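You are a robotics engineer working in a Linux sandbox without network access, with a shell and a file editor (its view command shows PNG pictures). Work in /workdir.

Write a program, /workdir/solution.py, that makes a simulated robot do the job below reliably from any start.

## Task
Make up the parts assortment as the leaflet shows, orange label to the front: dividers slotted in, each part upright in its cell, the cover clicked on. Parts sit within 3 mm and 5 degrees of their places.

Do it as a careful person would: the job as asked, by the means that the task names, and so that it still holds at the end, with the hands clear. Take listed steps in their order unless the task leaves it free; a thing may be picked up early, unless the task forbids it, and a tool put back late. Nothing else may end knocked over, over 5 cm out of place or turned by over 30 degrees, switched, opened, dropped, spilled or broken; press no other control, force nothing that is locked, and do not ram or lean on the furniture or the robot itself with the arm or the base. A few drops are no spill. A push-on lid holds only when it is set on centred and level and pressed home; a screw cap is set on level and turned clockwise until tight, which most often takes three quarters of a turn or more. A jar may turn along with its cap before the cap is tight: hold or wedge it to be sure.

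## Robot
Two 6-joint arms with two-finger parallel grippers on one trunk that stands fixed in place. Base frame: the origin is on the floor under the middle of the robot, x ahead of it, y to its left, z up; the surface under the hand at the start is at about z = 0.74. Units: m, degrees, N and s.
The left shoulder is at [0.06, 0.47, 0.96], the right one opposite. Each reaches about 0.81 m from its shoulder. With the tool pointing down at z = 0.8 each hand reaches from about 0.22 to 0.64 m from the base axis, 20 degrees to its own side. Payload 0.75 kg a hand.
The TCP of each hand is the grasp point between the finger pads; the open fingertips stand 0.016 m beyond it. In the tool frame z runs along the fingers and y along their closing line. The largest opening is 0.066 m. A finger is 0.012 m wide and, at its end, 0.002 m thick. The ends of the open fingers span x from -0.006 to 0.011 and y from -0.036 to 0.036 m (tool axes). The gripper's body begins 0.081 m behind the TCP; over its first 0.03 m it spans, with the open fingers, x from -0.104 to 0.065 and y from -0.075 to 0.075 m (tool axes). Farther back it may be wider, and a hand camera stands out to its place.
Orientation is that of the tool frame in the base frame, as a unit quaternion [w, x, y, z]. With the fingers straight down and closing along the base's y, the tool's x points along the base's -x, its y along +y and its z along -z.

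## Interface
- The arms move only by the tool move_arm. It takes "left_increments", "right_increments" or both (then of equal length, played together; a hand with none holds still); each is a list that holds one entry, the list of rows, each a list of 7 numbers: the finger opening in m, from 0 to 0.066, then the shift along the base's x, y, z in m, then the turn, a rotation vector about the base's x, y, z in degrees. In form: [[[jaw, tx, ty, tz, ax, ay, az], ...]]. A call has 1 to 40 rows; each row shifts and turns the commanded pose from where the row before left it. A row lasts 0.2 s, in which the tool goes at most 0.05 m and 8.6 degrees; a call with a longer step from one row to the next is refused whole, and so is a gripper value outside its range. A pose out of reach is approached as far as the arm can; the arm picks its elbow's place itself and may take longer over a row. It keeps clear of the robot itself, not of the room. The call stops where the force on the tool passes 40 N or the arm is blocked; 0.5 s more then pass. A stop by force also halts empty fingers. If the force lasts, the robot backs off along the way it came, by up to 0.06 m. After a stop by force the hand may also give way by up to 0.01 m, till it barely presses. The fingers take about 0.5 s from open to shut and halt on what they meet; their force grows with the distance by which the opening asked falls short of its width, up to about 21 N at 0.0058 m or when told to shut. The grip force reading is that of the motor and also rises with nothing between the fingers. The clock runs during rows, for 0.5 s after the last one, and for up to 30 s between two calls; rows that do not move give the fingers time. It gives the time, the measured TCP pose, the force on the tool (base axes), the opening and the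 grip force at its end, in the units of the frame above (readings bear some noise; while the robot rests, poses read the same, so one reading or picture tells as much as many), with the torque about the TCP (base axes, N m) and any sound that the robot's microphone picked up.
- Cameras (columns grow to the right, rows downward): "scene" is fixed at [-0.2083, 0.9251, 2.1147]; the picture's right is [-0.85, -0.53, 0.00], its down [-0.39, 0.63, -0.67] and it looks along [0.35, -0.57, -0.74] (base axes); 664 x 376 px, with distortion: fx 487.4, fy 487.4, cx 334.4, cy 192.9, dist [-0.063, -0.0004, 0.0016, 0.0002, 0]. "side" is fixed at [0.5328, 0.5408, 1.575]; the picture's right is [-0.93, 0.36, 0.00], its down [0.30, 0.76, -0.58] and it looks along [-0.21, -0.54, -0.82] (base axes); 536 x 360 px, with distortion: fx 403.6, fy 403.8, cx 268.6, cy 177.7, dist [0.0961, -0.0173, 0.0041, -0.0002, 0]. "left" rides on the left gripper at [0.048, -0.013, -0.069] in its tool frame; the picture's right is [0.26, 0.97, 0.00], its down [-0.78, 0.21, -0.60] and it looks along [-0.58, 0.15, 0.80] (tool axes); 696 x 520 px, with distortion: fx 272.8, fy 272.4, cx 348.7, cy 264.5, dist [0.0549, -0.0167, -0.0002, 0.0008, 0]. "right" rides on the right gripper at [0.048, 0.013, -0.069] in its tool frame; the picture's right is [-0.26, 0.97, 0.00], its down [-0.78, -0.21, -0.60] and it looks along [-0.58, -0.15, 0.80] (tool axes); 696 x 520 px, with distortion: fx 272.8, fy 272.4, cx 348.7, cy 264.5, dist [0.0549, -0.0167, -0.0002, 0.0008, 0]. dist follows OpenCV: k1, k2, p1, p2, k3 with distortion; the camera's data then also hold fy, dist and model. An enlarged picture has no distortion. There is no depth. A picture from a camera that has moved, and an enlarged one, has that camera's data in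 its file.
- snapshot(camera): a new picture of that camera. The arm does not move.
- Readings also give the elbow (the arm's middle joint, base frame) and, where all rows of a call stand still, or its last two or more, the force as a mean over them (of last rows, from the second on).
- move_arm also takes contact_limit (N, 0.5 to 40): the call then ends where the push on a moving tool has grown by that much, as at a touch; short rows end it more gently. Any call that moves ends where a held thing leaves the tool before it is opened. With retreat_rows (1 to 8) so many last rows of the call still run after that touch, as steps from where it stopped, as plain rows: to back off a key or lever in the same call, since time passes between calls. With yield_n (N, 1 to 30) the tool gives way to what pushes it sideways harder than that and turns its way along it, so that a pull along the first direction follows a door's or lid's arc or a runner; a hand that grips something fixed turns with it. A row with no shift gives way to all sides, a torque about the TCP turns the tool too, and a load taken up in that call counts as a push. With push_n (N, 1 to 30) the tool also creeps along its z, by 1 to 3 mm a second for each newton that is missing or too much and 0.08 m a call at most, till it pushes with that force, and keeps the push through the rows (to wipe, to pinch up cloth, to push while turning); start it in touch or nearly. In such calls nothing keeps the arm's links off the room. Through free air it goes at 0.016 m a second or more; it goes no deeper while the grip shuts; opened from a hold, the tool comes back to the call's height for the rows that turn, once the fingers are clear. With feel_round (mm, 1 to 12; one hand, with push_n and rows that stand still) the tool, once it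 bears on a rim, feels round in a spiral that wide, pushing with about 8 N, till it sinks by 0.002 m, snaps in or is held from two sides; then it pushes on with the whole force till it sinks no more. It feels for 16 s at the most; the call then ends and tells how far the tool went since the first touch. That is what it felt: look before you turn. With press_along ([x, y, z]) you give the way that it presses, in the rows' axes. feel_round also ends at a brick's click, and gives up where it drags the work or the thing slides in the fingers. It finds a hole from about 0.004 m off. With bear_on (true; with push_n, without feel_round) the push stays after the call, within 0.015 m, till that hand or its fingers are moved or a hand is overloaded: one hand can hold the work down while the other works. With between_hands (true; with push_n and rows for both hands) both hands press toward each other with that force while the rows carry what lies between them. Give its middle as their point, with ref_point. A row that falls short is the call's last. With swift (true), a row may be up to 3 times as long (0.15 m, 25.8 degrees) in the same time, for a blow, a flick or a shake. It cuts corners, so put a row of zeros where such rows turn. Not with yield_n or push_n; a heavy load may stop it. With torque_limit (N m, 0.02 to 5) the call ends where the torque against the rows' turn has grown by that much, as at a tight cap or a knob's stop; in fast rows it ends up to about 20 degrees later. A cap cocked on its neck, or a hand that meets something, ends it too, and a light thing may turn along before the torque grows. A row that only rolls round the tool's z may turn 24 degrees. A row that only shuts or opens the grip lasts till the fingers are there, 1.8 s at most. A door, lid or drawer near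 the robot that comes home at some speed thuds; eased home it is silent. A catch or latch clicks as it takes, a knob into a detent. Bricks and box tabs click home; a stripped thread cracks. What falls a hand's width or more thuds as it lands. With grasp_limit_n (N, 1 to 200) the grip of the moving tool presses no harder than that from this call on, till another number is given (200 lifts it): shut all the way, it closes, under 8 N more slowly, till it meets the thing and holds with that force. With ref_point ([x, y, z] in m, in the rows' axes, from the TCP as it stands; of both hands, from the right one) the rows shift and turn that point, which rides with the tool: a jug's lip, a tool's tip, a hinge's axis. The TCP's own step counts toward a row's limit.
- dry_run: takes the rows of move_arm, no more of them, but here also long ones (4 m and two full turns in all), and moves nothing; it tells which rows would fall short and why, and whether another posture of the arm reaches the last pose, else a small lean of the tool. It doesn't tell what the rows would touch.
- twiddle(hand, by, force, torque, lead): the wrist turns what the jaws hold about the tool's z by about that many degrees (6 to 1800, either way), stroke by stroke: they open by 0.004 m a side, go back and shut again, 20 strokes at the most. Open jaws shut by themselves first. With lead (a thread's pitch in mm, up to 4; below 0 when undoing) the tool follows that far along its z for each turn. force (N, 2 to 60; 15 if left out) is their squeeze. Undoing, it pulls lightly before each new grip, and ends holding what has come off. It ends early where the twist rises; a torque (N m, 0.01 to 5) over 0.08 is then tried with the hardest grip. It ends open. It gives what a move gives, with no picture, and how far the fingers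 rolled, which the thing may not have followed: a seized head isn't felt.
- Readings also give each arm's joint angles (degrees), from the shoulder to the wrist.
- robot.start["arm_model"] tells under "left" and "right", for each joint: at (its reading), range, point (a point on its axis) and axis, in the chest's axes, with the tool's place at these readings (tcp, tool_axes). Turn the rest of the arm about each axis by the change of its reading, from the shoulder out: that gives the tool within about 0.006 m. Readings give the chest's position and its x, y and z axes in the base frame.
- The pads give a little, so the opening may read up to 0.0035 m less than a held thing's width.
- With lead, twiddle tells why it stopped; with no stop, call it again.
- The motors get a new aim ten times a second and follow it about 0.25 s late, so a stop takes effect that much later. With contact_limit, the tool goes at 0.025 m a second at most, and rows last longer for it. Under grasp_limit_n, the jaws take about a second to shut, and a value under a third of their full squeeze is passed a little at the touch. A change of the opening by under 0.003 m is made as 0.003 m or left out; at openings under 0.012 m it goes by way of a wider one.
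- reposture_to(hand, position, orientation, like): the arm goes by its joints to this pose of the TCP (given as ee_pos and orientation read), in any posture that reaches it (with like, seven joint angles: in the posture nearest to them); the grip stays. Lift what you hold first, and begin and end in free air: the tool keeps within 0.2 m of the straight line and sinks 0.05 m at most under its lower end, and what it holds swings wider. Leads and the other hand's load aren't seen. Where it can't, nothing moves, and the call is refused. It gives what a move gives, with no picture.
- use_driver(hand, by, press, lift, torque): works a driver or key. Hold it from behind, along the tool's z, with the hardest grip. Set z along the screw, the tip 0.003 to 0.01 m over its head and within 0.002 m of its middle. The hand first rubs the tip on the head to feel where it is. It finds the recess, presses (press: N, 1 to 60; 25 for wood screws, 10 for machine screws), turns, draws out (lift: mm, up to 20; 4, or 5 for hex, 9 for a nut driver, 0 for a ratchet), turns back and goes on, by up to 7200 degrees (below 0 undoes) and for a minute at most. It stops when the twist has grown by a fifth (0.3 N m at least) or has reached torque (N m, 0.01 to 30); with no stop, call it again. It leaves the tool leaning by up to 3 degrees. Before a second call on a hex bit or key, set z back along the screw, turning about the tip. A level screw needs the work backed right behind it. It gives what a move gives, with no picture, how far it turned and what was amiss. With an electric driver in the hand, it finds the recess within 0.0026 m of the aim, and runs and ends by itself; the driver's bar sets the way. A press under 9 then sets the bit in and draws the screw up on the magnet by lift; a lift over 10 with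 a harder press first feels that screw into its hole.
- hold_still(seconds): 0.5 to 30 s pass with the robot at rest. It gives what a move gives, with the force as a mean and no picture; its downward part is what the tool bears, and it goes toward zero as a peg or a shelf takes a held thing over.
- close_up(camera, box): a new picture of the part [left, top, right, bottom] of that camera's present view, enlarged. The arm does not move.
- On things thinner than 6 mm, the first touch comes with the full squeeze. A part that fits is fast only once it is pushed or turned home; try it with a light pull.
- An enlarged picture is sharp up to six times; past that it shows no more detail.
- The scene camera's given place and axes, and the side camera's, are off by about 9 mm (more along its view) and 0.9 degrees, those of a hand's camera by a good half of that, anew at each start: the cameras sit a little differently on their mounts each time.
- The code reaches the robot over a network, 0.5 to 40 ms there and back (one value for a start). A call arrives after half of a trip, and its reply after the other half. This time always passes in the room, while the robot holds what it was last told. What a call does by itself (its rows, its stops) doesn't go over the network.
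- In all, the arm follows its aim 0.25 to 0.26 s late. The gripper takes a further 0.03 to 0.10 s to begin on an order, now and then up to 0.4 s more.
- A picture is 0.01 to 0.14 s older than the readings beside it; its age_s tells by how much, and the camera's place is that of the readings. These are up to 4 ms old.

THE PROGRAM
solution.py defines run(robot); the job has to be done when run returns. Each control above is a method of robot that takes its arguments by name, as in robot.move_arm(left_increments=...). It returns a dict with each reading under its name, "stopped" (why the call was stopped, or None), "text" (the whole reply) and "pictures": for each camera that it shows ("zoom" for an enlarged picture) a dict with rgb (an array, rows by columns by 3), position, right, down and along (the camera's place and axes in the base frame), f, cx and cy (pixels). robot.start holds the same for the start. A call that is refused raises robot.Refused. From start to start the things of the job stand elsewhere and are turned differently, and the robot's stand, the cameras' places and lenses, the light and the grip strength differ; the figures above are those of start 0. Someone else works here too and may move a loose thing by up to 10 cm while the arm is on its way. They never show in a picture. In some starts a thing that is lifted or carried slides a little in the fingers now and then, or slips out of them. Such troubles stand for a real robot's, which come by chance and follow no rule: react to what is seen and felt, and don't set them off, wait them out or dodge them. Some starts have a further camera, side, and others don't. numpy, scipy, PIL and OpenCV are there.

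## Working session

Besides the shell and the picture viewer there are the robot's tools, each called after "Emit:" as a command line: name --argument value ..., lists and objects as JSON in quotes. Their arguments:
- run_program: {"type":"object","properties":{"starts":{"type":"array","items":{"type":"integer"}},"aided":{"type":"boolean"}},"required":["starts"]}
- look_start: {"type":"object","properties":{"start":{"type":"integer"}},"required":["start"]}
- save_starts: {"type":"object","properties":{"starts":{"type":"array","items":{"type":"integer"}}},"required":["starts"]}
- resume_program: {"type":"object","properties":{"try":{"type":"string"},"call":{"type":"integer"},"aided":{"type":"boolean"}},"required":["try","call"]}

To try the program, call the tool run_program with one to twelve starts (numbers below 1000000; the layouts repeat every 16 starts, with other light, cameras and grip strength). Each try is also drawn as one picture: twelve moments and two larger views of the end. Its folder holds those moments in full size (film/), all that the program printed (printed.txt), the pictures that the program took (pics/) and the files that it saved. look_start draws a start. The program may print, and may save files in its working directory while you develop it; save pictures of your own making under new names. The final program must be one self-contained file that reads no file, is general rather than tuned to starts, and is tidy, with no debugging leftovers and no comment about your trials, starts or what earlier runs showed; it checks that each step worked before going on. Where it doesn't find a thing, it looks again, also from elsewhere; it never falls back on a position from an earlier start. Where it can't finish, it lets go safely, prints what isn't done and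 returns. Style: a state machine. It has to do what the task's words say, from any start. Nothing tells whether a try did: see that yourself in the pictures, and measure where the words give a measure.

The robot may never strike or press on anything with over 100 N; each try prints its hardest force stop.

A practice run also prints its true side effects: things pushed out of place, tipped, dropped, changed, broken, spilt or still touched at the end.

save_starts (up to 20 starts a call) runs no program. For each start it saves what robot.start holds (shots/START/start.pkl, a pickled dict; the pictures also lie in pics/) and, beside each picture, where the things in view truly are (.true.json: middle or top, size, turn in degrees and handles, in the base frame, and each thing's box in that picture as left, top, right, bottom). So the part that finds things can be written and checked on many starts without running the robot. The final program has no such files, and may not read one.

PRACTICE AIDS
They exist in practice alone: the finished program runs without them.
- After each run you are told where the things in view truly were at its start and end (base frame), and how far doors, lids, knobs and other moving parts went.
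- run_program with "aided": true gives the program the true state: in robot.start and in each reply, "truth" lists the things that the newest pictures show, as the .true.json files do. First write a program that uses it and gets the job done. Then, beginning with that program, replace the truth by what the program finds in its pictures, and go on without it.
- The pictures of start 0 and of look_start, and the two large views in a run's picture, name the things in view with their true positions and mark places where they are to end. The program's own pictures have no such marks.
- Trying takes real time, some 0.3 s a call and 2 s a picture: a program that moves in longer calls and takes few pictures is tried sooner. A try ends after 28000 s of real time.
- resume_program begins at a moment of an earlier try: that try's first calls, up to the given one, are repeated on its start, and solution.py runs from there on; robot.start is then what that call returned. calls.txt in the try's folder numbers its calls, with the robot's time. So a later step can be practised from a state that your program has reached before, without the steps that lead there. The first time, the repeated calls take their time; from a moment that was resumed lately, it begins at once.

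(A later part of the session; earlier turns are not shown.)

```bash
cd /workdir && cat src/60_bench.py src/70_eyes.py
```

```text
# ---------------------------------------------------------------------------------------------- bench

Plan = collections.namedtuple("Plan", "cost hand thing grip width goal")
FRONT = -90  # the case's yaw with its label towards the robot


class Bench:
    """What is known of the table and the things on it, and the planning of grips and ways."""

    def __init__(self, hands):
        self.hands, self.steps, self.case = hands, leaflet(), empty_case()
        self.stand, self.cover = Thing("stand", "stand", STAND, 360), self.steps[-1]
        self.things = [self.case, self.stand] + self.steps
        self.edge = None
        for thing, groove in zip(self.steps, GROOVES):
            thing.T, thing.base = self.stand.T @ groove, self.stand

    @property
    def free_hands(self):
        return [hand for hand in self.hands if not hand.load]

    @property
    def todo(self):
        return [thing for thing in self.steps if not thing.seated]

    def known(self, *but):
        return [thing for thing in self.things if thing.found and thing not in but]

    def resting_on(self, base):
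        return [thing for thing in self.things if thing.base is base]

    def relocate(self, thing, T):
        """Notes a new pose of a thing, and of all that rests on it."""
        for load in self.resting_on(thing):
            load.T, load.found = T @ inverse(thing.T) @ load.T, True
        thing.T, thing.found = T, True

    def seat(self, thing, like):
        """The thing's place in the case, turned as much like this pose as it may be."""
        return min(self.case.T @ thing.seat @ thing.turns, key=lambda T: abs(wrap(yaw_of(T) - yaw_of(like))))

    def in_cell(self, thing):
        """Whether a part stands upright in its own cell."""
        return thing.base is self.case and distance(thing.T, self.case.T @ thing.seat) < 0.012 and tilt_of(thing.T) < 4

    def assembly(self, base, kinds=("divider",), but=None):
        """One shape for a thing and those of these kinds that rest on it, and the list of them all."""
        loads = [thing for thing in self.resting_on(base) if thing.kind in kinds and thing is not but]
        solids = [solid for load in loads for solid in placed_solids(load.solids, inverse(base.T) @ load.T)]
        return Shape(base.solids + solids) if loads else base.shape, [base] + loads

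    def others(self, *but):
        """All that can hide something in a picture."""
        return [(thing.opaque, thing.T) for thing in self.known(*but)] + [hand.fingers for hand in self.hands] + [(DECK, pose())]

    def cloud(self, *but):
        return np.concatenate([apply(thing.T, thing.shape.cloud) for thing in self.known(*but)])

    def top(self, thing):
        return apply(thing.T, thing.shape.points)[:, 2].max()

    def height_between(self, A, B, reach, *but):
        """The top of the highest thing within reach of the way from A to B."""
        way = np.linspace(A[:2, 3], B[:2, 3], 20)
        floor = DECK.high[2] + 0.015 if way[:, 0].min() < DECK.high[0] + reach - 0.05 else TABLE_Z
        return max([floor] + [self.top(thing) for thing in self.known(*but)
                                if np.linalg.norm(way - thing.middle[:2], axis=1).min() < reach + thing.shape.radius])

    @staticmethod
    def gap(tool, opening, cloud):
        """How far the gripper stays from the cloud, the robot's own deck and, but for its fingertips, the table."""
        gripper = gripper_shape(round(min(opening, OPEN), 3))
        near = cloud[np.abs(cloud - tool[:3, 3]).max(axis=1) < 0.16]
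        x, _, z = apply(tool, gripper.points).T
        above = z - TABLE_Z + np.where(gripper.points[:, 2] > 0, 0.004, -0.005)
        return min(above.min(), np.maximum(x - DECK.high[0], z - DECK.high[2]).min() - 0.012, gripper.clearance(apply(inverse(tool), near)).min(initial=1.0))

    def crowding(self, tool, opening, cloud):
        gap = self.gap(tool, opening, cloud)
        return (max(0.009 - gap, 0) / 0.005) ** 2 if gap > 0.001 else np.inf

    def plan(self, thing, goal, start=None, turning=True):
        """The best hand and grip for taking a thing from its place to the goal, or None."""
        start, cloud, best = thing.T if start is None else start, self.cloud(thing), None
        cloud = cloud[np.min([np.linalg.norm(cloud - T[:3, 3], axis=1) for T in (start, goal)], axis=0) < 0.2]
        goals, known = goal @ thing.turns[:None if turning else 1], {}

        def crowding(tool, opening):
            key = tuple(tool[:3].round(4).ravel() + 0.0)
            if key not in known:
                known[key] = self.crowding(tool, opening, cloud)
            return known[key]

        for hand in self.free_hands:
            takes, puts = start @ thing.grips, goals[:, None] @ thing.grips
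            costs = hand.effort(takes) + hand.effort(puts) + thing.costs
            for turned, grip in zip(*np.unravel_index(np.argsort(costs, axis=None), costs.shape)):
                cost = costs[turned, grip]
                if cost >= (best.cost if best else 20):
                    break
                cost += crowding(takes[grip], thing.widths[grip] + 0.01) + crowding(puts[turned, grip], thing.widths[grip] + 0.006)
                if cost < (best.cost if best else 20):
                    best = Plan(cost, hand, thing, thing.grips[grip], thing.widths[grip], goals[turned])
        return best

    def plan_shift(self, thing):
        """A plan for shifting a part within its cell, by the grip that set it there if that is still free."""
        last = thing.placing._replace(goal=self.seat(thing, thing.T))
        gap = self.gap(thing.T @ last.grip, last.width + 0.01, self.cloud(thing))
        return last if gap > 0.002 else self.plan(thing, last.goal, turning=False) or (last if gap > 0 else None)

    def plan_held(self, hand, goal):
        """The best way to turn the thing in a hand for setting it down at the goal, or None."""
        thing, goals, cloud = hand.load, goal @ hand.load.turns, self.cloud(hand.load)
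        tools = goals @ inverse(hand.hold)
        costs = [effort + self.crowding(tool, hand.width + 0.007, cloud) if np.isfinite(effort) else np.inf
                 for tool, effort in zip(tools, hand.effort(tools, least=0))]
        return Plan(min(costs), hand, thing, inverse(hand.hold), hand.width, goals[np.argmin(costs)]) if np.isfinite(min(costs)) else None

    def plan_down(self, hand):
        """The best way to set the thing in a hand down on a free spot, or None."""
        for spot in self.free_spots(hand.load, []):
            plans = [self.plan_held(hand, standing(*spot, yaw)) for yaw in range(0, hand.load.period or 1, 30)]
            if any(plans):
                return min(filter(None, plans), key=lambda plan: plan.cost)
        return None

    def free_spots(self, thing, avoid):
        """Free places on the table, away from the poses of the case in `avoid`, handiest first."""
        cloud = cKDTree(np.concatenate([self.cloud(thing)[:, :2]] + [apply(T, CASE.cloud[::8])[:, :2] for T in avoid]))
        spots = np.array(list(itertools.product(np.arange(self.edge + 0.06, 0.58, 0.02), np.arange(-0.46, 0.47, 0.02))))
        room = cloud.query(spots)[0] - thing.shape.radius
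        reach = np.linalg.norm(spots - self.hands[0].chain.shoulder[:2], axis=1)
        costs = np.abs(reach - 0.4) / 0.1 + np.maximum(0.05 - room, 0) / 0.015 + np.linalg.norm(spots - thing.middle[:2], axis=1) / 0.4
        return [spots[k] for k in np.argsort(costs) if room[k] > 0.02]

    def plan_aside(self, thing, avoid, then=None):
        """The best plan for setting a thing down on a free spot, from where it can go on to the pose `then`."""
        plans, hands = [], [hand for hand in self.free_hands if np.isfinite(hand.effort(thing.T @ thing.grips)).any()]
        spots = (spot for spot in self.free_spots(thing, avoid)
                 if any(np.isfinite(hand.effort(standing(*spot) @ thing.grips)).any() for hand in hands))
        for spot in itertools.islice(spots, 20 if self.plan(thing, thing.T, turning=False) else 0):
            for yaw in range(0, thing.period or 1, 45):
                first = self.plan(thing, standing(*spot, yaw))
                second = first and (self.plan(thing, then, start=first.goal) if then is not None else first._replace(cost=0))
                plans += [first._replace(cost=first.cost + second.cost)] if second else []
            if plans and (min(plan.cost for plan in plans) < 2.5 or len(plans) > 12):
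                break
        return min(plans, key=lambda plan: plan.cost, default=None)

    def strain(self, case, things):
        """How hard it is to put each of the things into the case at this pose, with the hand that is next to it."""
        costs = []
        for thing in things:
            hand = self.hands[0] if thing.kind == "part" else min(self.hands, key=lambda hand: abs(hand.chain.shoulder[1] - thing.T[1, 3]))
            costs.append(min(8.0, np.min(hand.effort(case @ thing.seat @ thing.grips) + thing.costs)))
        return np.array(costs)

    def route(self, things):
        """The poses by which the case best slides to a place for working on the things, and the parts in its way."""
        start, load = self.case.T, self.resting_on(self.case)
        parts = [thing for thing in self.known(*load) if thing.kind == "part"]
        fixed = self.cloud(self.case, *parts, *load)[::3]
        points = np.concatenate([[thing.middle for thing in parts] + [np.zeros(3)], fixed[np.abs(fixed[:, 1]) < 0.35]])
        spin = wrap(FRONT - yaw_of(start))
        share = np.linspace(0, 1, 31)
        early, late = np.minimum(2 * share, 1), np.maximum(2 * share - 1, 0)
        routes = []
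        for x, y in itertools.product(max(self.edge + 0.095, 0.335) + np.arange(0, 0.09, 0.02), np.arange(-0.06, 0.09, 0.015)):
            strains = self.strain(standing(x, y, FRONT), things)
            for angle in (spin, spin - 360 * np.sign(spin))[:1 + (abs(spin) > 140)]:
                for slid, turned in ((share, share), (early, late), (late, early))[:1 + 2 * (abs(spin) > 15)]:
                    path = [standing(*(start[:2, 3] + a * ((x, y) - start[:2, 3])), yaw_of(start) + b * angle) for a, b in zip(slid, turned)]
                    gaps = np.array([np.linalg.norm(np.maximum(np.abs(apply(inverse(T), points)[:, :2]) - CASE.high[:2], 0), axis=1)
                                     for T in path])
                    blocked = gaps[1:].min(axis=0) < np.minimum(np.r_[[0.036] * len(parts), [0.012] * (len(points) - len(parts))], gaps[0] - 0.001)
                    blocked[:len(parts)] |= gaps[-1, :len(parts)] < 0.03
                    cost = 3 * strains[0] + strains.sum() + 2 * blocked[:len(parts)].sum() + abs(angle) / 90 + (slid is not share)
                    if not blocked[len(parts):].any():
                        routes.append((cost, path, list(itertools.compress(parts, blocked))))
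        return min(routes, key=lambda route: route[0], default=(0, None, None))[1:]

    def stroke(self, path):
        """The hand and grip that drag the case farthest along the path, and how far that is."""
        case, best = self.case, None
        load = self.resting_on(case)
        inside = np.concatenate([apply(thing.T, thing.shape.cloud) for thing in load] + [np.zeros((1, 3))])
        outside = self.cloud(case, *load)
        for hand in self.free_hands:
            tools = np.array(path)[:, None] @ case.grips
            efforts = hand.effort(tools)
            counts = np.cumprod(np.isfinite(efforts), axis=0).sum(axis=0)
            for grip in np.argsort(-counts):
                count = counts[grip]
                if count < 4 or best and -count / 4 > best[0].cost:
                    break
                cost = efforts[:count, grip].max() + 1.5 * case.costs[grip] + self.crowding(tools[0, grip], 0.012, inside) - count / 4
                cost += max(self.crowding(tool, 0.016, outside) for tool in tools[:count:3, grip]) if np.isfinite(cost) else 0
                if cost < (best[0].cost if best else np.inf):
                    best = Plan(cost, hand, case, case.grips[grip], case.widths[grip], path[count - 1]), path[:count]
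        return best or (None, None)


# ----------------------------------------------------------------------------------------------- eyes

WORK_AREA = (0.18, 0.82, -0.54, 0.58)
LOOKOUTS = [(0.29, 0.10, 1.0, -25), (0.28, 0.36, 1.0, -15), (0.5, 0.22, 0.98, -15), (0.42, 0.08, 0.94, -50),
            (0.52, 0.42, 0.95, -15), (0.36, 0.24, 0.93, 10), (0.33, 0.42, 0.92, -60)]
HOME = LOOKOUTS[1]


def lookout(hand, spot):
    """The tool pose for one of the lookouts, which are written for the left hand."""
    x, y, z, yaw = spot
    side = np.sign(hand.chain.shoulder[1])
    return pose((x, side * y, z), tool_axes(side * yaw, 0))


class Eyes:
    """Finds and measures things with the hand cameras, and keeps the bench up to date."""

    def __init__(self, bench):
        self.bench = bench

    def vantage(self, hand, target, away, yaw=None, above=15, least_pitch=0):
        """A pose from which the hand sees the target, looking towards yaw or else outward; None if out of reach."""
        yaw = np.degrees(np.arctan2(*(target - hand.chain.shoulder)[1::-1])) if yaw is None else yaw
        poses = (hand.facing(target, away, yaw, pitch, above) for pitch in range(least_pitch, 50, 3))
        return next((T for T in poses if hand.margin(T) > 8 and T[2, 3] > TABLE_Z + 0.1), None)

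    def best_vantage(self, target, away):
        """The hand that readily sees the target from steeply above, and its pose for that; None if there is none."""
        def trouble(choice):
            hand, T, back = choice
            return 10 * bool(hand.load) + distance(hand.tool, T) / 0.15 - tilt_of(T) / 10 + back / 0.02

        choices = [(hand, self.vantage(hand, target, away + back), back) for hand in self.bench.hands for back in (0, 0.01, 0.025, 0.05)]
        choices = [choice for choice in choices if choice[1] is not None]
        return min(choices, key=trouble)[:2] if choices else None

    def fit(self, view, thing, guess, doubt, but=None, more=()):
        shape, members = self.bench.assembly(thing, but=but)
        others = self.bench.others(*members)
        fit = Fit([view, *more], shape, guess, doubt, others)
        fit.colour, fit.visible = colour_match(view, shape, fit.T, others)
        veiled = thing.kind == "case" and distance(self.bench.cover.T, guess) < 0.05
        least = 0.42 if veiled or thing.base is self.bench.case else {"divider": 0.45, "part": 0.5}.get(thing.kind, 0.55)
        fit.good = fit.score > 0.68 or fit.score > least and fit.colour > 0.22
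        return fit

    def close_view(self, hand, thing, T, margin=0.012):
        return hand.picture(apply(T, block(*np.ravel([thing.opaque.low - margin, thing.opaque.high + margin], order="F"))))

    def measure(self, hand, thing, slide=0.004, spin=2.0, but=None):
        """Measures a thing again near its known place. Returns whether it is there."""
        if thing.kind in ("case", "stand"):
            view = hand.picture()
        else:
            view = self.close_view(hand, thing, thing.T)
        doubt = spread(0.0008, 0.6, slide, spin) if thing.base else spread(0.002, 0.4, slide, spin)
        if thing.kind == "divider" and thing.base is self.bench.case:
            doubt = spread_in(thing.T, (0.0004, 0.001, 0.0015), (1, 1, 0.4))
        if thing.kind == "part" and thing.base and tilt_of(thing.T) < 3:
            doubt = spread(0.0003, 0.3, slide, spin)
        guess = thing.T if thing.base or tilt_of(thing.T) > 3 else standing(*thing.T[:2, 3], yaw_of(thing.T))
        fit = self.fit(view, thing, guess, doubt * (1, 1, 1, 1, 1, 1 if thing.period else 1e-3), but)
        if fit.good:
            self.bench.relocate(thing, fit.T)
        return fit.good

    def look_at(self, hand, thing, **doubts):
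        """Measures a thing and what it rests on, and looks round for it if it has been moved."""
        for target, options in [(thing.base, dict(but=thing))] * bool(thing.base) + [(thing, doubts)]:
            if not self.measure(hand, target, **options):
                target.found = False
                return False
        return True

    def side_view(self, helper):
        """The other hand's picture of the case, with its camera placed so that the case is where it is known to be."""
        case = self.bench.case
        view = self.close_view(helper, case, lifted(case.T, 0.015), margin=0.02)
        fit = self.fit(view, case, case.T, spread(0.003, 0.5))
        view.camera = case.T @ inverse(fit.T) @ view.camera
        return [view] if fit.good else []

    def measure_load(self, hand, side_views=()):
        """Measures how the thing lies in the fingers. Returns whether it is seen there."""
        thing, tool = hand.load, hand.tool
        views = [*side_views, self.close_view(hand, thing, tool @ hand.hold)]

        def fit_round(turned, slip, swing):
            guess, lever = tool @ pose(PAD, turn(1, turned)) @ pose(-PAD) @ hand.hold, np.eye(6)
            lever[:3, 3:] = np.cross(np.eye(3), guess[:3, 3] - apply(tool, PAD)).T
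            doubt = spread_in(tool, (slip, 0.0004, slip), (0.6, swing, swing if thing.kind == "part" else 0.6))
            return self.fit(views[0], thing, guess, lever @ doubt @ lever.T, more=views[1:])

        def evidence(fit):
            return (fit.score - 0.3) * fit.points

        fit = fit_round(0, 0.0015, 1.5)
        for turned in (0, 25, -25, 50, -50):
            if not turned or not fit.good:
                slipped = fit_round(turned, 0.006, 10)
                fit = slipped if slipped.good and evidence(slipped) > (1.3 if turned else 1.1) * evidence(fit) else fit
        fit.good |= fit.score > 0.35 and near(0.002, 0.002)(twist_between(tool @ hand.hold, fit.T))
        if fit.good:
            thing.T, hand.hold = fit.T, inverse(tool) @ fit.T
        return fit.good

    def hints(self, view, thing):
        """The likeliest poses of a thing by its colours, each with a score."""
        shape = self.bench.assembly(thing, ("divider", "part"))[0]
        attitudes = [standing(0, 0, yaw) for yaw in range(0, thing.period or 1, 30 if thing.kind == "part" else 15)]
        solid, judge, power = (thing.opaque, haziness, 2) if thing.kind == "cover" else (shape, likeness, 0.5)
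        found = [(score * colour_match(view, shape, T, [view.fingers], judge)[0] ** power, T)
                 for score, T in suggestions(view, solid, attitudes, WORK_AREA, most=8)]
        return sorted((pair for pair in found if pair[0] > 0.18), key=lambda pair: -pair[0])[:3]

    def scan(self, hand, things):
        """Looks for things from where the hand is."""
        view = hand.picture()
        hints = [(score + (thing.kind in ("case", "stand")), thing, T) for thing in things for score, T in self.hints(view, thing)]
        for _, thing, T in sorted(hints, key=lambda hint: -hint[0]):
            middle = apply(T, thing.shape.middle)
            taken = any(other.shape.clearance(apply(inverse(other.T), [np.r_[middle[:2], other.middle[2]]]))[0] < 0.008
                        or np.linalg.norm(other.middle - middle) < 0.8 * other.shape.radius
                        for other in self.bench.known(*self.bench.resting_on(thing)))
            if not thing.found and not taken:
                self.confirm(hand, thing, T)

    def confirm(self, hand, thing, hint):
        """Takes a close look at a place where the thing's colours were seen."""
        view = self.close_view(hand, thing, hint, margin=0.025)
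        yaws = {"part": range(0, thing.period or 1, 30), "case": (0, 90)}.get(thing.kind, (0,))
        doubt = spread(0.002, 0.4, 0.005 if thing.kind == "part" else 0.008, 10 if thing.kind == "part" else 6)
        fit = max((self.fit(view, thing, hint @ standing(0, 0, yaw, 0), doubt) for yaw in yaws), key=lambda fit: fit.score)
        least = {"part": (0.55, 0.38), "cover": (0.68, 0.55)}.get(thing.kind, (0.62, 0.38))
        if fit.visible > (0.15 if thing.kind == "cover" else 0.55) and fit.score > least[0] and fit.score * fit.colour > least[1] and (
                thing.kind != "cover" or distance(fit.T, hint) < 0.016):
            turns = fit.T @ thing.turns if thing.kind == "case" else [fit.T]
            self.bench.relocate(thing, min(turns, key=lambda T: abs(wrap(yaw_of(T) - yaw_of(thing.T)))))

    def note_table_edge(self, view):
        """Notes the nearest x at which the table is seen."""
        x = np.arange(0.12, 0.5, 0.004)
        pixels = view.pixels(np.stack(np.meshgrid(x, np.arange(-0.2, 0.2, 0.01), TABLE_Z), axis=-1)[:, :, 0])
        blue = blueness(view.sample(pixels, view.tints)) * view.shows(pixels) * (view.sample(pixels, view.hidden) == 0)
        edge = x[np.argmax(np.r_[blue.mean(axis=0)[:-1] > 0.4, True])]
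        self.bench.edge = min(edge, self.bench.edge or edge)

    def label_shows(self, hand, case):
        """Whether the label is seen where it would be with the case at this pose; None if that is hidden."""
        view = hand.picture(apply(case, LABEL.points))
        others = self.bench.others()
        T = case @ pose((0, -0.0005, 0))
        match, visible = colour_match(view, LABEL, T, others, lambda tones, _: np.clip(tones[:, 1] / 0.2 - 0.5, 0, 1))
        return None if visible < 0.4 or 0.15 < match < 0.35 else match > 0.25
```

```bash
cd /workdir && cat src/80_job.py
```

```text
# ------------------------------------------------------------------------------------------------ job

class Job:
    """The state machine. Each state is a method that returns the next one, or None at the end."""

    def __init__(self, robot):
        self.hands = [Hand(robot, side) for side in ("left", "right")]
        self.bench = Bench(self.hands)
        self.eyes, self.case = Eyes(self.bench), self.bench.case
        self.calibration = Calibration(self.hands)
        self.plan, self.path, self.trouble = None, None, None
        self.inspected, self.rounds = False, 0

    def run(self):
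        state = self.find_case
        for _ in range(400):
            try:
                state = state()
            except self.hands[0].robot.Refused as refusal:
                state = self.fail(f"the robot refused a call: {refusal}") if state != self.give_up else None
            if state is None:
                return
        self.fail("it took too many steps")()

    def fail(self, trouble):
        self.trouble = trouble
        return self.give_up

    # moving about

    def go(self, hand, goal, opening=OPEN):
        """Takes a hand to a pose, with the other hand at home. Returns why it was stopped, or None."""
        other = self.other(hand)
        home = lookout(other, HOME)
        away = np.linalg.norm(other.tool[:3, 3] - home[:3, 3]) > 0.03
        return away and self.travel(other, home) or self.travel(hand, goal, opening)

    def travel(self, hand, goal, opening=OPEN):
        """Moves a hand over all that is in the way."""
        hand.jaw = 0.0 if hand.load else min(opening, OPEN)
        start, points = hand.tool, gripper_shape(OPEN).points
        points = np.r_[points, apply(hand.hold, hand.load.shape.points)] if hand.load else points
        hang = -min((points @ T[2, :3]).min() for T in (start, goal))
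        top = self.bench.height_between(start, goal, 0.07 + (hand.load.shape.radius if hand.load else 0.02), hand.load)
        unknown = not all(thing.found for thing in self.bench.things)
        return hand.travel(goal, max(top, TABLE_Z + 0.075 * unknown) + hang + 0.014)

    def other(self, hand):
        return self.hands[hand is self.hands[0]]

    @staticmethod
    def hover(tool, points, over):
        """The pose above `tool` at which these points, given in its frame, are clear of the height `over`."""
        return lifted(tool, max(over + 0.014 - apply(tool, points)[:, 2].min(), 0.01))

    # getting to know the table

    def find_case(self):
        for spot, hand in itertools.product(LOOKOUTS, self.hands[::-1]):
            self.go(hand, lookout(hand, spot))
            view = hand.picture()
            for _, hint in suggestions(view, CASE, [standing(0, 0, yaw) for yaw in range(0, 180, 15)], WORK_AREA, most=2):
                tries = [Calibration(self.hands) for _ in range(2)]
                for calibration, yaw in zip(tries, (0, 90)):
                    calibration.new_place(hint @ standing(0, 0, yaw, 0))
                sightings = [calibration.measure(hand, [view], 0) for calibration in tries]
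                best = np.argmax([sighting["score"] for sighting in sightings])
                if sightings[best]["score"] > 0.72:
                    self.calibration = tries[best]
                    self.calibration.sightings.append(sightings[best])
                    self.calibration.solve()
                    return self.calibrate
        return self.fail("the case was not found")

    def calibrate(self):
        """Each hand looks at its own fingers, and at the case from several sides."""
        calibration = self.calibration
        for hand in self.hands[::-1]:
            fingers = hand.picture(apply(hand.tool, [(0, 0.05, 0.016), (0, -0.05, 0.016)]))
            calibration.add(hand, [fingers], None, 0.4)
            seen = 0
            for away, aside in ((0.3, 0), (0.25, -50), (0.18, -25), (0.17, 0), (0.2, 25), (0.27, 50), (0.33, -25), (0.33, 25)):
                middle = apply(calibration.places[0], CASE.middle)
                yaw = np.degrees(np.arctan2(*(middle - hand.chain.shoulder)[1::-1])) + aside
                vantage = self.eyes.vantage(hand, middle, away, yaw)
                if seen < 6 and vantage is not None and not self.go(hand, vantage):
                    seen += calibration.add(hand, [hand.picture()], 0, 0.6)
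            if seen < 3:
                return self.fail(f"the {hand.side} camera could not be calibrated on the case")
        calibration.revise()
        self.bench.relocate(self.case, calibration.places[0])
        return self.survey

    def survey(self):
        for spot, hand in [(spot, hand) for hand in self.hands for spot in LOOKOUTS[:1]]:
            self.go(hand, lookout(hand, spot))
            self.eyes.note_table_edge(hand.picture())
            self.eyes.scan(hand, self.missing())
        return self.search if self.search() == self.give_up else self.read_label

    def missing(self):
        return [thing for thing in self.bench.things if not thing.found and not (thing.base and not thing.base.found)]

    def search(self):
        """Looks for what is missing, first round its last place and then from all lookouts."""
        for thing in self.missing():
            vantage = self.eyes.best_vantage(thing.middle, 0.27) if thing.T[0, 3] > 0 and not thing.found else None
            if vantage:
                self.go(*vantage)
                if not (thing.base and self.eyes.look_at(vantage[0], thing)):
                    self.eyes.scan(vantage[0], self.missing())
        for spots in (LOOKOUTS[1:3], LOOKOUTS[3:] + LOOKOUTS[:1]):
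            for hand, spot in itertools.product(self.hands, spots):
                if self.missing():
                    self.go(hand, lookout(hand, spot))
                    self.eyes.scan(hand, self.missing())
        if self.missing():
            return self.fail("not found: " + ", ".join(thing.name for thing in self.missing()))
        return self.choose

    def read_label(self):
        """Tells the case's front from its back."""
        sides = sorted(self.case.T @ self.case.turns, key=lambda T: -T[0, 1])
        for aside, side, hand in itertools.product((0, 30, -30, 55, -55), sides, self.hands[::-1]):
            vantage = self.eyes.vantage(hand, apply(side, LABEL.middle), 0.24, yaw_of(side) + 90 + aside, least_pitch=15)
            if vantage is not None and not self.go(hand, vantage) and self.eyes.measure(hand, self.case):
                side = min(self.case.T @ self.case.turns, key=lambda T: abs(wrap(yaw_of(T) - yaw_of(side))))
                shows = self.eyes.label_shows(hand, side)
                if shows is not None:
                    self.case.T = side if shows else side @ self.case.turns[1]
                    return self.choose
        return self.fail("the label was not found")

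    # deciding

    def choose(self):
        bench, todo = self.bench, self.bench.todo
        if self.missing():
            return self.search
        if todo[0].tries > 7:
            return self.fail(f"the {todo[0].name} would not go into its place")
        if todo[0] is bench.cover and not self.inspected and not any(hand.load for hand in self.hands):
            return self.inspect
        if todo[0].kind == "part" and bench.in_cell(todo[0]):
            return self.check_part
        askew = abs(wrap(yaw_of(self.case.T) - FRONT)) > 7
        if askew or bench.strain(self.case.T, todo).max() > (3.5 if todo == bench.steps else 5):
            path, in_way = bench.route(todo)
            if path and (askew or distance(path[-1], self.case.T) > 0.012):
                if in_way:
                    self.plan = bench.plan_aside(in_way[0], path, path[-1] @ in_way[0].seat)
                    return self.pick if self.plan else self.fail(f"the {in_way[0].name} is in the case's way")
                self.plan, self.path = bench.stroke(path)
                return self.drag if self.plan else self.fail("the case can't be gripped")
        thing = todo[0]
        holder = next((hand for hand in self.hands if hand.load is thing), None)
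        goal = self.case.T @ thing.seat
        if holder:
            self.plan = bench.plan_held(holder, goal) or bench.plan_down(holder)
            return self.carry if self.plan else self.fail(f"the {thing.name} can't be brought to its place")
        self.plan = bench.plan(thing, goal)
        if thing.kind != "divider" and (not self.plan or self.plan.cost > 5):
            aside = bench.plan_aside(thing, [], goal)
            self.plan = aside if aside and (not self.plan or aside.cost + 1.5 < self.plan.cost) else self.plan
        return self.pick if self.plan else self.fail(f"the {thing.name} can't be reached")

    # handling

    def approach(self):
        """Brings the open hand over the planned thing. Returns whether that is seen where the plan has it."""
        _, hand, thing, grip, width, _ = self.plan
        planned, cloud = thing.T, self.bench.cloud(thing)
        play = next((play for play in (0.02, 0.015) if self.bench.gap(planned @ grip, width + play, cloud) > 0.004), 0.01)
        if self.go(hand, self.hover(planned @ grip, gripper_shape(OPEN).points, self.bench.top(thing) + 0.004), width + play):
            return False
        return self.eyes.look_at(hand, thing) and distance(thing.T, planned) < 0.012

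    def grasp(self):
        """Sinks round the planned thing and closes the fingers. Returns whether they hold it."""
        _, hand, thing, grip, width, _ = self.plan
        tool = thing.T @ grip
        stopped = hand.line(lifted(tool, hand.tool[2, 3] - tool[2, 3] - 0.008), tool)
        if not stopped and (thing.base is self.case or self.eyes.measure(hand, thing, slide=0.0015, spin=1)):
            hand.settle(thing.T @ grip, near(0.0015, 0.0015), tries=4)
            hand.set_jaw(0, rows=3)
            if max(width - 0.012, 0.0008) < hand.width < width + 0.004:
                return True
        self.let_go(hand, width + 0.012)
        return False

    def take_up(self):
        """Notes that the planned thing is in the fingers, which have centred it."""
        _, hand, thing, grip, _, _ = self.plan
        hand.load, hand.hold, thing.base = thing, inverse(hand.tool) @ thing.T, None
        hand.hold[1, 3] -= apply(hand.hold, apply(grip, PAD))[1]

    def let_go(self, hand, opening, pressing=True):
        """Opens the fingers and rises clear of the thing."""
        if pressing:
            hand.relax()
        hand.set_jaw(opening, rows=3)
        hand.load = None
        hand.line(lifted(hand.tool, 0.045))

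    def drag(self):
        """Slides the case along the planned path, holding it by a wall."""
        hand, case = self.plan.hand, self.case
        case.tries += 1
        if case.tries > 12:
            return self.fail("the case would not go to its place")
        if not (self.approach() and self.grasp()):
            return self.choose
        hold = inverse(case.T) @ hand.tool
        height = case.T[2, 3] - TABLE_Z + 0.002
        hand.line(*(lifted(T @ hold, height) for T in self.path[1:]), step=0.012)
        reached = hand.tool @ inverse(hold)
        self.bench.relocate(case, standing(*reached[:2, 3], yaw_of(reached)))
        self.let_go(hand, 0.014)
        vantage = self.eyes.vantage(hand, case.middle, 0.22)
        if vantage is not None:
            self.go(hand, vantage)
        self.eyes.look_at(hand, case, slide=0.008, spin=5)
        return self.choose

    def pick(self):
        hand, goal = self.plan.hand, self.plan.goal
        self.plan.thing.tries += 1
        if not (self.approach() and self.grasp()):
            return self.choose
        self.take_up()
        stopped = not hand.settle(lifted(hand.tool, 0.035), near(0.01, 0.004), tries=3)
        if not self.holds(hand):
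            return self.lost
        self.plan = self.bench.plan_held(hand, goal)
        return self.carry if self.plan and not stopped else self.choose

    def holds(self, hand):
        """Whether the thing is still in the fingers; notes how it lies there."""
        if hand.width > 0.0008 and hand.load.kind != "divider":
            self.eyes.measure_load(hand)
        return hand.width > 0.0008

    def lost(self):
        """The thing is no longer in the fingers."""
        hand, thing = self.plan.hand, self.plan.thing
        self.let_go(hand, OPEN)
        thing.found = False
        return self.search

    def carry(self):
        _, hand, thing, _, _, goal = self.plan
        into_case = distance(goal, self.case.T @ thing.seat) < 0.02
        over = self.bench.height_between(goal, goal, thing.shape.radius, thing)
        self.go(hand, self.hover(goal @ inverse(hand.hold), apply(hand.hold, thing.shape.points), over))
        if not self.holds(hand):
            return self.lost
        if into_case:
            planned = self.case.T
            if not self.eyes.look_at(hand, self.case) or distance(self.case.T, planned) > 0.012:
                return self.choose
            self.plan = self.plan._replace(goal=self.bench.seat(thing, goal))
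            return self.lower if thing.kind == "part" else self.insert
        tool = goal @ inverse(hand.hold)
        hand.line(lifted(tool, 0.006))
        hand.line(lifted(tool, -0.002), free=False)
        self.let_go(hand, hand.width + 0.014)
        thing.T = goal
        self.eyes.look_at(hand, thing)
        return self.choose

    def take_aim(self):
        """Measures the case and the thing in the hand from close by. Returns the tool pose that seats it, or None."""
        _, hand, thing, _, _, goal = self.plan
        if not self.eyes.measure(hand, self.case, slide=0.002, spin=1):
            return None
        if thing.kind == "part":
            self.eyes.measure_load(hand)
        elif not self.eyes.measure_load(hand, self.eyes.side_view(self.other(hand))):
            return None
        self.plan = self.plan._replace(goal=self.bench.seat(thing, goal))
        return self.plan.goal @ inverse(hand.hold)

    def lower(self):
        """Sets a part down in the middle of its cell."""
        _, hand, thing, _, _, goal = self.plan
        planned = goal @ inverse(hand.hold)
        hand.settle(lifted(planned, hand.tool[2, 3] - planned[2, 3] - 0.004), near(0.002, 0.01), tries=3)
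        tool = None if hand.line(lifted(planned, 0.004)) else self.take_aim()
        if tool is None or distance(tool, planned) > 0.006:
            return self.withdraw
        hand.trim(lifted(self.plan.goal, 0.0018), 0.0008)
        return self.release

    def insert(self):
        """Lowers a divider into its slots, or the cover over the case's wall, while the other hand watches."""
        _, hand, thing, _, _, goal = self.plan
        helper, depth = self.other(hand), RIM - thing.seat[2, 3]
        watch = self.eyes.vantage(helper, self.case.middle, 0.41, -55 * np.sign(helper.chain.shoulder[1]), above=-22)
        if watch is not None:
            self.travel(helper, watch)
        tool, offset, hand.snapped = goal @ inverse(hand.hold), 0.0005 * hand.inward, False
        for across in (0, 0, 0.0008, -0.0008, 0.0004, -0.0004):
            hand.line(lifted(tool, depth + 0.008))
            tool = self.take_aim()
            if tool is None:
                break
            aim = shifted(tool, offset + across * goal[:3, 1])
            hand.settle(lifted(aim, depth + 0.0035), near(0.0012, 0.003, lever=0.08), tries=8)
            hand.wiggle(lifted(aim, depth - 0.008), 0.45, rows=14)
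            tool = self.take_aim()
            if tool is None:
                break
            if self.stands_over(thing) < depth - 0.003 and self.push_home(hand, tool):
                return self.release
            downhill = (thing.T[:3, 2] - self.case.T[:3, 2]) * (1, 1, 0)
            offset += 0.0007 * unit(downhill) * (np.linalg.norm(downhill) > 0.025) * (1 if thing.kind == "divider" else -1)
        return self.withdraw

    def push_home(self, hand, tool):
        """Pushes a divider down to the floor, or the cover until it is heard to snap. Returns whether it got there."""
        if hand.load.kind == "divider":
            hand.line(lifted(tool, -0.004), free=False)
            return hand.tool[2, 3] < tool[2, 3] + 0.002
        for depth in np.arange(0.014, 0.045, 0.005):
            if hand.snapped or hand.line(shifted(tool, depth * (0.28 * hand.inward - UP)), step=0.004, free=False):
                break
        return hand.snapped

    def stands_over(self, thing):
        """How far the highest end of a thing is above its planned place."""
        return np.max(apply(thing.T, thing.shape.points)[:, 2] - apply(self.plan.goal, thing.shape.points)[:, 2])

    def withdraw(self):
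        hand = self.plan.hand
        self.plan.thing.tries += 1
        hand.line(lifted(hand.tool, 0.05))
        return self.choose if self.holds(hand) else self.lost

    def release(self):
        _, hand, thing, _, _, goal = self.plan
        thing.placing, is_part = self.plan._replace(grip=inverse(hand.hold), width=hand.width), thing.kind == "part"
        self.let_go(hand, hand.width + (0.009 if is_part else 0.012), pressing=not is_part)
        thing.T, thing.base, self.inspected = goal, self.case, False
        return self.choose if is_part else self.check_fit

    # checking

    def check_fit(self):
        """Sees whether a divider or the cover is home."""
        hand, thing = self.plan.hand, self.plan.thing
        if self.eyes.look_at(hand, thing, slide=0.0015, spin=1.5):
            seat = self.bench.seat(thing, thing.T)
            _, across, up = apply(inverse(seat), thing.T[:3, 3])
            thing.seated = abs(across) < (0.002 if thing.kind == "divider" else 0.004) and up < 0.003 and tilt_of(inverse(seat) @ thing.T) < 3
            thing.T = seat if thing.seated else thing.T
        return self.finish if thing.kind == "cover" else self.choose

    def check_part(self):
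        """Measures the next part in its cell from above."""
        thing = self.bench.todo[0]
        vantage = self.eyes.best_vantage(thing.middle, 0.165)
        if not vantage:
            return self.fail(f"the {thing.name} can't be seen in its cell")
        self.go(*vantage)
        if not self.eyes.look_at(vantage[0], thing, slide=0.0015, spin=1.5):
            return self.search
        seat = self.bench.seat(thing, thing.T)
        off, turned = np.linalg.norm(thing.T[:2, 3] - seat[:2, 3]), abs(wrap(yaw_of(seat) - yaw_of(thing.T))) * bool(thing.period)
        self.plan = self.bench.plan_shift(thing)
        lenient = not self.plan or thing.tries > 4
        thing.seated = off < (0.003 if lenient else 0.002 if self.rounds else 0.0016) and turned < (4.5 if lenient else 3)
        if thing.seated:
            return self.choose
        return self.adjust if self.plan else self.fail(f"the {thing.name} can't be reached in its cell")

    def adjust(self):
        """Shifts a part that stands off the middle of its cell by as much as the check found."""
        _, hand, thing, _, _, goal = self.plan
        correction = inverse(thing.T) @ goal
        thing.tries += 1
        if not (self.approach() and self.grasp()):
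            return self.choose
        self.plan = self.plan._replace(goal=thing.T @ correction)
        self.take_up()
        hand.line(lifted(hand.tool, 0.004))
        hand.trim(lifted(self.plan.goal, 0.0018), 0.0007)
        return self.release

    def inspect(self):
        """Has all parts checked once more before the cover closes them in."""
        for thing in self.bench.steps:
            thing.seated &= thing.kind != "part"
        self.inspected, self.rounds = True, self.rounds + 1
        return self.choose

    # ending

    def finish(self):
        self.go(self.hands[0], lookout(self.hands[0], HOME))
        print("The assortment is made up." if self.bench.cover.seated else "The cover snapped on, but it is not seen in its place.")

    def give_up(self):
        for hand in self.hands:
            if hand.load:
                self.let_go(hand, OPEN)
        self.go(self.hands[0], lookout(self.hands[0], HOME))
        print(f"Stopped because {self.trouble}.")
        print("Not done:", ", ".join(thing.name for thing in self.bench.todo))


def run(robot):
    Job(robot).run()
```

```bash
cd /workdir && cat src/40_arm.py src/50_hand.py
```

```text
# ------------------------------------------------------------------------------------------------ arm

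UPPER_ARM, FOREARM, HAND = np.array([0.06, 0.0, 0.3]), 0.3, 0.2
JOINT_AXES = (2, 1, 1, 0, 1, 0)
JOINT_LOW, JOINT_HIGH = np.array([-124, -64, 24, -114, 15, -169]), np.array([124, 70, 169, 114, 122, 169])
TOOL_ON_WRIST = pose((HAND, 0, 0), turn(1, 90))
OPEN = 0.066


class Chain:
    """The kinematics of one arm: waist, shoulder, elbow, forearm roll, wrist pitch and wrist roll."""

    def __init__(self, shoulder):
        self.shoulder = np.array(shoulder, float)

    def frames(self, joints):
        links = (self.shoulder, (0, 0, 0), UPPER_ARM, (FOREARM, 0, 0), (0, 0, 0), (0, 0, 0))
        frames = [np.eye(4)]
        for link, axis, angle in zip(links, JOINT_AXES, joints - (0, 0, 90, 0, 0, 0)):
            frames.append(frames[-1] @ pose(link, turn(axis, angle)))
        return frames[1:]

    def forward(self, joints):
        return self.frames(joints)[-1] @ TOOL_ON_WRIST

    def solve(self, tool):
        """The joints for a tool pose or an array of them, elbow up; a pose too far away gives a straight elbow."""
        hand = tool @ inverse(TOOL_ON_WRIST)
        x, y, z = np.moveaxis(hand[..., :3, 3] - self.shoulder, -1, 0)
        upper, kink = np.linalg.norm(UPPER_ARM), np.arctan2(UPPER_ARM[0], UPPER_ARM[2])
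        bend = np.arccos(np.clip((x * x + y * y + z * z - upper ** 2 - FOREARM ** 2) / (2 * upper * FOREARM), -1, 1))
        lean = np.arctan2(np.hypot(x, y), z) - np.arctan2(FOREARM * np.sin(bend), upper + FOREARM * np.cos(bend))
        arm = np.degrees(np.stack([np.arctan2(y, x), lean - kink, bend + kink], axis=-1))
        forearm = Rotation.from_euler("ZY", (arm @ [[1, 0], [0, 1], [0, 1]] - (0, 90)).reshape(-1, 2), degrees=True)
        M = forearm.inv().as_matrix().reshape(hand[..., :3, :3].shape) @ hand[..., :3, :3]
        wrist = [np.arctan2(M[..., 1, 0], -M[..., 2, 0]), np.arccos(np.clip(M[..., 0, 0], -1, 1)),
                 np.arctan2(M[..., 0, 1], M[..., 0, 2])]
        return np.concatenate([arm, np.degrees(np.stack(wrist, axis=-1))], axis=-1)


class Drive:
    """Moves one arm's joints to wanted readings, making up for their sag and friction."""

    def __init__(self, robot, side):
        self.robot, self.side, self.reply = robot, side, robot.start
        self.chain = Chain((0.06, 0.47 if side == "left" else -0.47, 0.96))
        self.sag = np.array([0.0, -1.1, -0.45, 0.0, -0.2, 0.0])
        self.play = np.array([0.27, 0.75, 0.4, 0.2, 0.2, 0.2])
        self.way, self.jaw, self.snapped = np.zeros(6), OPEN, False
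        self.reply = robot.reposture_to(hand=side, position=self.read("ee_pos"), orientation=self.read("orientation"),
                                        like=self.read("joint angles"))
        self.command = self.tool_reading(robot.start)

    def read(self, name):
        return self.reply[f"{self.side}_{name}"]

    def tool_reading(self, reply):
        w, x, y, z = reply[self.side + "_orientation"]
        return pose(reply[self.side + "_ee_pos"], Rotation.from_quat([x, y, z, w]).as_matrix())

    @property
    def joints(self):
        return self.chain.solve(self.tool_reading(self.reply))

    def send(self, commands, **options):
        """Plays commanded poses as rows. Returns why they were cut short, or None."""
        rows = []
        for command in commands:
            step = twist_between(self.command, command)
            step[3:] = np.degrees(step[3:])
            count = int(max(np.linalg.norm(step[:3]) / 0.048, np.linalg.norm(step[3:]) / 8.4)) + 1
            rows += [[float(self.jaw), *(step / count).tolist()]] * count
            self.command = command
        for first in range(0, len(rows), 40):
            self.reply = self.robot.move_arm(**{self.side + "_increments": [rows[first:first + 40]]}, **options)
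            self.snapped |= "heard: snap" in self.reply["text"]
            stopped = self.reply["stopped"] or ("out of reach" if "out of reach" in self.reply["text"] else None)
            if stopped:
                self.command = self.tool_reading(self.reply)
                return stopped
        return None

    def follow(self, path, free=True, **options):
        """Leads the joints through a path. In free air the lag that is left teaches sag and play."""
        start = self.joints
        last, aim, active, commands = start.copy(), self.chain.solve(self.command), np.zeros(6, bool), []
        for joints in path:
            moving = np.abs(joints - last) > (0.04, 0.04, 0.06, 0.15, 0.15, 0.12)
            self.way[moving], last[moving] = np.sign(joints - last)[moving], joints[moving]
            active |= moving
            aim = np.where(active, joints + self.sag + self.way * self.play, aim)
            commands.append(self.chain.forward(aim))
        if free:
            commands += [commands[-1]] * 2 + [self.chain.forward(aim - 0.8 * active * self.way * self.play * (1, 1, 1, 0, 0, 0))]
        stopped = self.send(commands, **options)
        if free and not stopped:
            miss = np.clip(path[-1] - self.joints, -1.5, 1.5) * active
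            self.sag += 0.45 * miss
            self.play[:3] += 0.06 * (miss * self.way)[:3]
        return stopped

    def relax(self):
        """Takes the push off the joints where they stand."""
        return self.send([self.chain.forward(self.joints + self.sag)] * 2)

    def set_jaw(self, opening, rows=2, **options):
        self.jaw = float(np.clip(opening, 0.0, OPEN))
        return self.send([self.command] * rows, **options)


# ----------------------------------------------------------------------------------------------- hand

ERRORS = 15  # six joint offsets, the shift of the arm's foot and the twist of the camera on its mount


class Hand(Drive):
    """An arm with its gripper and camera, in true poses: the readings corrected by the calibrated errors."""

    def __init__(self, robot, side):
        super().__init__(robot, side)
        self.lens = robot.start["pictures"][side]
        self.drawn_mount = inverse(self.tool_reading(robot.start)) @ View(self.lens).camera
        self.errors = np.zeros(ERRORS)
        self.load, self.hold = None, None  # the thing in the fingers and its pose in the tool frame

    @property
    def mount(self):
        return moved(self.drawn_mount, self.errors[9:])

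    def tool_at(self, joints):
        return shifted(self.chain.forward(joints + np.degrees(self.errors[:6])), self.errors[6:9])

    def joints_for(self, tool):
        return self.chain.solve(shifted(tool, -self.errors[6:9])) - np.degrees(self.errors[:6])

    @property
    def tool(self):
        return self.tool_at(self.joints)

    @property
    def width(self):
        return self.read("grip_width")

    @property
    def inward(self):
        """The level direction from the tool to the shoulder. A hand that is blocked from below gives way against it."""
        return unit((self.chain.shoulder - self.tool[:3, 3]) * (1, 1, 0))

    @property
    def fingers(self):
        return Shape(finger_solids(self.width)), self.tool

    def margin(self, tools):
        """Degrees by which the joints stay within their comfortable ranges at these poses."""
        joints = self.joints_for(tools)
        return np.minimum(joints - JOINT_LOW, JOINT_HIGH - joints).min(axis=-1)

    def effort(self, tools, least=2):
        """How awkward it is to reach these poses from above; infinite where it can't be done."""
        margin = np.minimum(self.margin(tools), self.margin(lifted(tools, 0.07)))
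        twisted = np.sum((self.joints_for(tools)[..., 3::2] / (130, 170)) ** 2, axis=-1)
        return np.where(margin > least, (np.maximum(18 - margin, 0) / 9) ** 2 + twisted, np.inf)

    def error_twists(self, joints, origin):
        """How each of the errors displaces a thing that the camera sees at origin."""
        frames, tool = self.chain.frames(joints + np.degrees(self.errors[:6])), self.tool_at(joints)
        axes = np.array([F[:3, k] for F, k in zip(frames, JOINT_AXES)] + list(tool[:3, :3].T))
        pivots = np.array([F[:3, 3] + self.errors[6:9] for F in frames] + [(tool @ self.mount)[:3, 3]] * 3)
        turns = np.c_[np.cross(axes, origin - pivots), axes].T
        return np.c_[turns[:, :6], np.eye(6, 3), np.eye(6, 3) @ tool[:3, :3], turns[:, 6:]]

    def line(self, *goals, step=0.02, **options):
        """Moves along straight lines through the goals."""
        path, start = [], self.tool
        for goal in goals:
            twist = twist_between(start, goal)
            count = int(max(np.linalg.norm(twist[:3]) / step, np.linalg.norm(twist[3:]) / (5 * step))) + 1
            path += [self.joints_for(moved(start, twist * k / count)) for k in range(1, count + 1)]
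            start = goal
        stopped = self.follow(path, **options)
        if self.load:
            self.load.T = self.tool @ self.hold
        return stopped

    def travel(self, goal, height):
        """Rises to the height, swings over by the joints and sinks to the goal."""
        start = self.tool
        above = [lifted(T, max(0.0, height - T[2, 3])) for T in (start, goal)]
        first, last = (self.chain.solve(T) for T in above)
        count = int(np.max(np.abs(last - first) / (3.5, 3.5, 5, 7, 7, 7))) + 1
        swing = [self.chain.forward(first + (last - first) * k / count) for k in range(1, count)]
        swing = [lifted(T, max(0.0, height - T[2, 3])) for T in swing]
        return self.line(above[0], *swing, above[1], goal, step=0.036)

    def wiggle(self, goal, degrees, rows):
        """Moves slowly to the goal while the wrist circles, which works a thing into a close fit."""
        start, wrist = self.tool, pose((0, 0, HAND))
        circle = [pose(rotation=rotation_matrix(turn(2, 72 * k) @ (degrees, 0, 0))) for k in range(1, rows)] + [pose()]
        return self.line(*(blend(start, goal, (k + 1) / rows) @ inverse(wrist) @ T @ wrist for k, T in enumerate(circle)), free=False)

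    def settle(self, goal, good, tries=6):
        """Goes to the goal again and again until the miss, a twist, is good."""
        for _ in range(tries):
            if good(twist_between(self.tool, goal)):
                return True
            if self.line(goal):
                return False
        return good(twist_between(self.tool, goal))

    def trim(self, goal, within, tries=24):
        """Brings the load's foot to the goal. The wrist makes the small level corrections: it lands closer than the arm."""
        for attempt in range(tries):
            miss, joints = twist_between(self.tool @ self.hold, goal), self.joints
            level = abs(miss[2]) < 0.0017 and np.linalg.norm(miss[3:5]) < 0.022
            if level and np.linalg.norm(miss[:2]) + 0.01 * abs(miss[5]) < within * (1 + attempt / tries):
                return True
            J = self.error_twists(joints, self.load.T[:3, 3])[(0, 1, 5), 3:6]
            turns = np.degrees(np.linalg.lstsq(J, miss[[0, 1, 5]], rcond=None)[0])
            by_wrist = level and np.abs(turns).max() < 1.3
            if self.line(self.tool_at(joints + np.r_[0, 0, 0, turns]) if by_wrist else goal @ inverse(self.hold)):
                break
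        return False

    def facing(self, target, away, yaw, pitch, above=15):
        """The tool pose that shows the target from so far away, so many degrees above the picture's middle."""
        camera = pose(rotation=tool_axes(yaw, pitch)) @ self.mount
        ray = camera[:3, :3] @ turn(0, above) @ UP
        return pose(np.asarray(target) - away * ray - camera[:3, 3], tool_axes(yaw, pitch))

    def picture(self, points=None):
        """A new view, enlarged round the points if they are given."""
        if points is None:
            picture = self.robot.snapshot(camera=self.side)["pictures"][self.side]
        else:
            picture = self.robot.close_up(camera=self.side, box=self.box_round(points))["pictures"]["zoom"]
        view = View(picture)
        view.joints = self.chain.solve(view.camera @ inverse(self.drawn_mount))
        return self.placed(view)

    def placed(self, view):
        """Gives a view its camera's true pose and the fingers that hide part of it."""
        tool = self.tool_at(view.joints)
        view.camera, view.fingers = tool @ self.mount, (Shape(finger_solids(self.width)), tool)
        return view

    def box_round(self, points):
        local = apply(inverse(self.tool @ self.mount), points)
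        flat = local[:, :2] / np.maximum(local[:, 2:], 0.01)
        square = np.minimum(np.sum(flat ** 2, axis=1, keepdims=True), 2.0)
        flat *= 1 + self.lens["dist"][0] * square + self.lens["dist"][1] * square ** 2
        size = np.array(self.lens["rgb"].shape[1::-1])
        pixels = np.clip(flat * self.lens["f"] + (self.lens["cx"], self.lens["cy"]), 0, size)
        span = size * np.clip(np.max(np.ptp(pixels, axis=0) / size) * 1.1, 1 / 6, 1)
        corner = np.clip((pixels.min(axis=0) + pixels.max(axis=0) - span) / 2, 0, size - span)
        return [int(value) for value in (*corner, *(corner + span))]


class Calibration:
    """Joint offsets and camera mounts of both hands, from sightings of the resting case and of the fingers.

    The unknowns are the errors of each hand, then x, y and yaw of each place that the case has had.
    """
    PRIOR = np.r_[np.radians([0.8, 0.8, 0.8, 2.8, 2.8, 2.8]), 0.008, 0.008, 0.003, [0.004] * 3, np.radians([0.45] * 3)]
    LOOSE = spread(shift=0.0004, tilt=0.1)

    def __init__(self, hands):
        self.hands, self.places, self.sightings = hands, [], []
        self.covariance = np.diag(np.tile(self.PRIOR, len(hands)) ** 2)

    def jacobian(self, hand, view, place, origin):
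        J, first = np.zeros((6, len(self.covariance))), ERRORS * self.hands.index(hand)
        J[:, first:first + ERRORS] = hand.error_twists(view.joints, origin)
        if place is None:
            J[:, first:first + 9] = 0
        else:
            J[(0, 1, 5), ERRORS * len(self.hands) + 3 * place + np.arange(3)] = -1
        return J

    def expected(self, hand, view, place):
        return hand.tool_at(view.joints) if place is None else self.places[place]

    def new_place(self, T):
        """Notes roughly where the case stands from now on."""
        self.places.append(standing(T[0, 3], T[1, 3], yaw_of(T)))
        self.covariance = block_diag(self.covariance, np.diag([0.01, 0.01, 0.06]) ** 2)

    def measure(self, hand, views, place):
        """Fits the case at one of its places, or the fingers for None."""
        views = [hand.placed(view) for view in views]
        guess = self.expected(hand, views[0], place)
        J = self.jacobian(hand, views[0], place, guess[:3, 3])
        shape, others = (views[0].fingers[0], []) if place is None else (CASE, [views[0].fingers])
        fit = Fit(views, shape, guess, 1.5 * J @ self.covariance @ J.T + self.LOOSE, others)
        return dict(hand=hand, views=views, place=place, score=fit.score, seen=inverse(views[0].camera) @ fit.T,
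                    weight=np.linalg.solve(np.eye(6) + fit.weight @ self.LOOSE, fit.weight))

    def add(self, hand, views, place, least):
        sighting = self.measure(hand, views, place)
        if sighting["score"] >= least:
            self.sightings.append(sighting)
            self.solve()
        return sighting["score"] >= least

    def revise(self):
        """Measures all sightings again with what is known by now."""
        again = [self.measure(old["hand"], old["views"], old["place"]) for old in self.sightings]
        self.sightings = [max(pair, key=lambda sighting: sighting["score"]) for pair in zip(again, self.sightings)]
        self.solve()

    def solve(self):
        count = ERRORS * len(self.hands)
        prior = 1 / np.r_[np.tile(self.PRIOR, len(self.hands)), np.ones(3 * len(self.places))] ** 2
        for tolerance in (1e6, 1e4, 100, 20, 12, 12):
            errors = np.r_[np.concatenate([hand.errors for hand in self.hands]), np.zeros(3 * len(self.places))]
            normal, pull = np.diag(prior), -prior * errors
            for s in self.sightings:
                hand, view = s["hand"], s["views"][0]
                seen = hand.tool_at(view.joints) @ hand.mount @ s["seen"]
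                miss = twist_between(seen, self.expected(hand, view, s["place"]))
                J = self.jacobian(hand, view, s["place"], seen[:3, 3])
                weight = s["weight"] / (1 + miss @ s["weight"] @ miss / tolerance)
                normal, pull = normal + J.T @ weight @ J, pull + J.T @ weight @ miss
            self.covariance = np.linalg.inv(normal)
            step = self.covariance @ pull
            for hand, change in zip(self.hands, step[:count].reshape(-1, ERRORS)):
                hand.errors += change
            self.places = [moved(T, np.r_[x, y, 0, 0, 0, a]) for T, (x, y, a) in zip(self.places, step[count:].reshape(-1, 3))]
```

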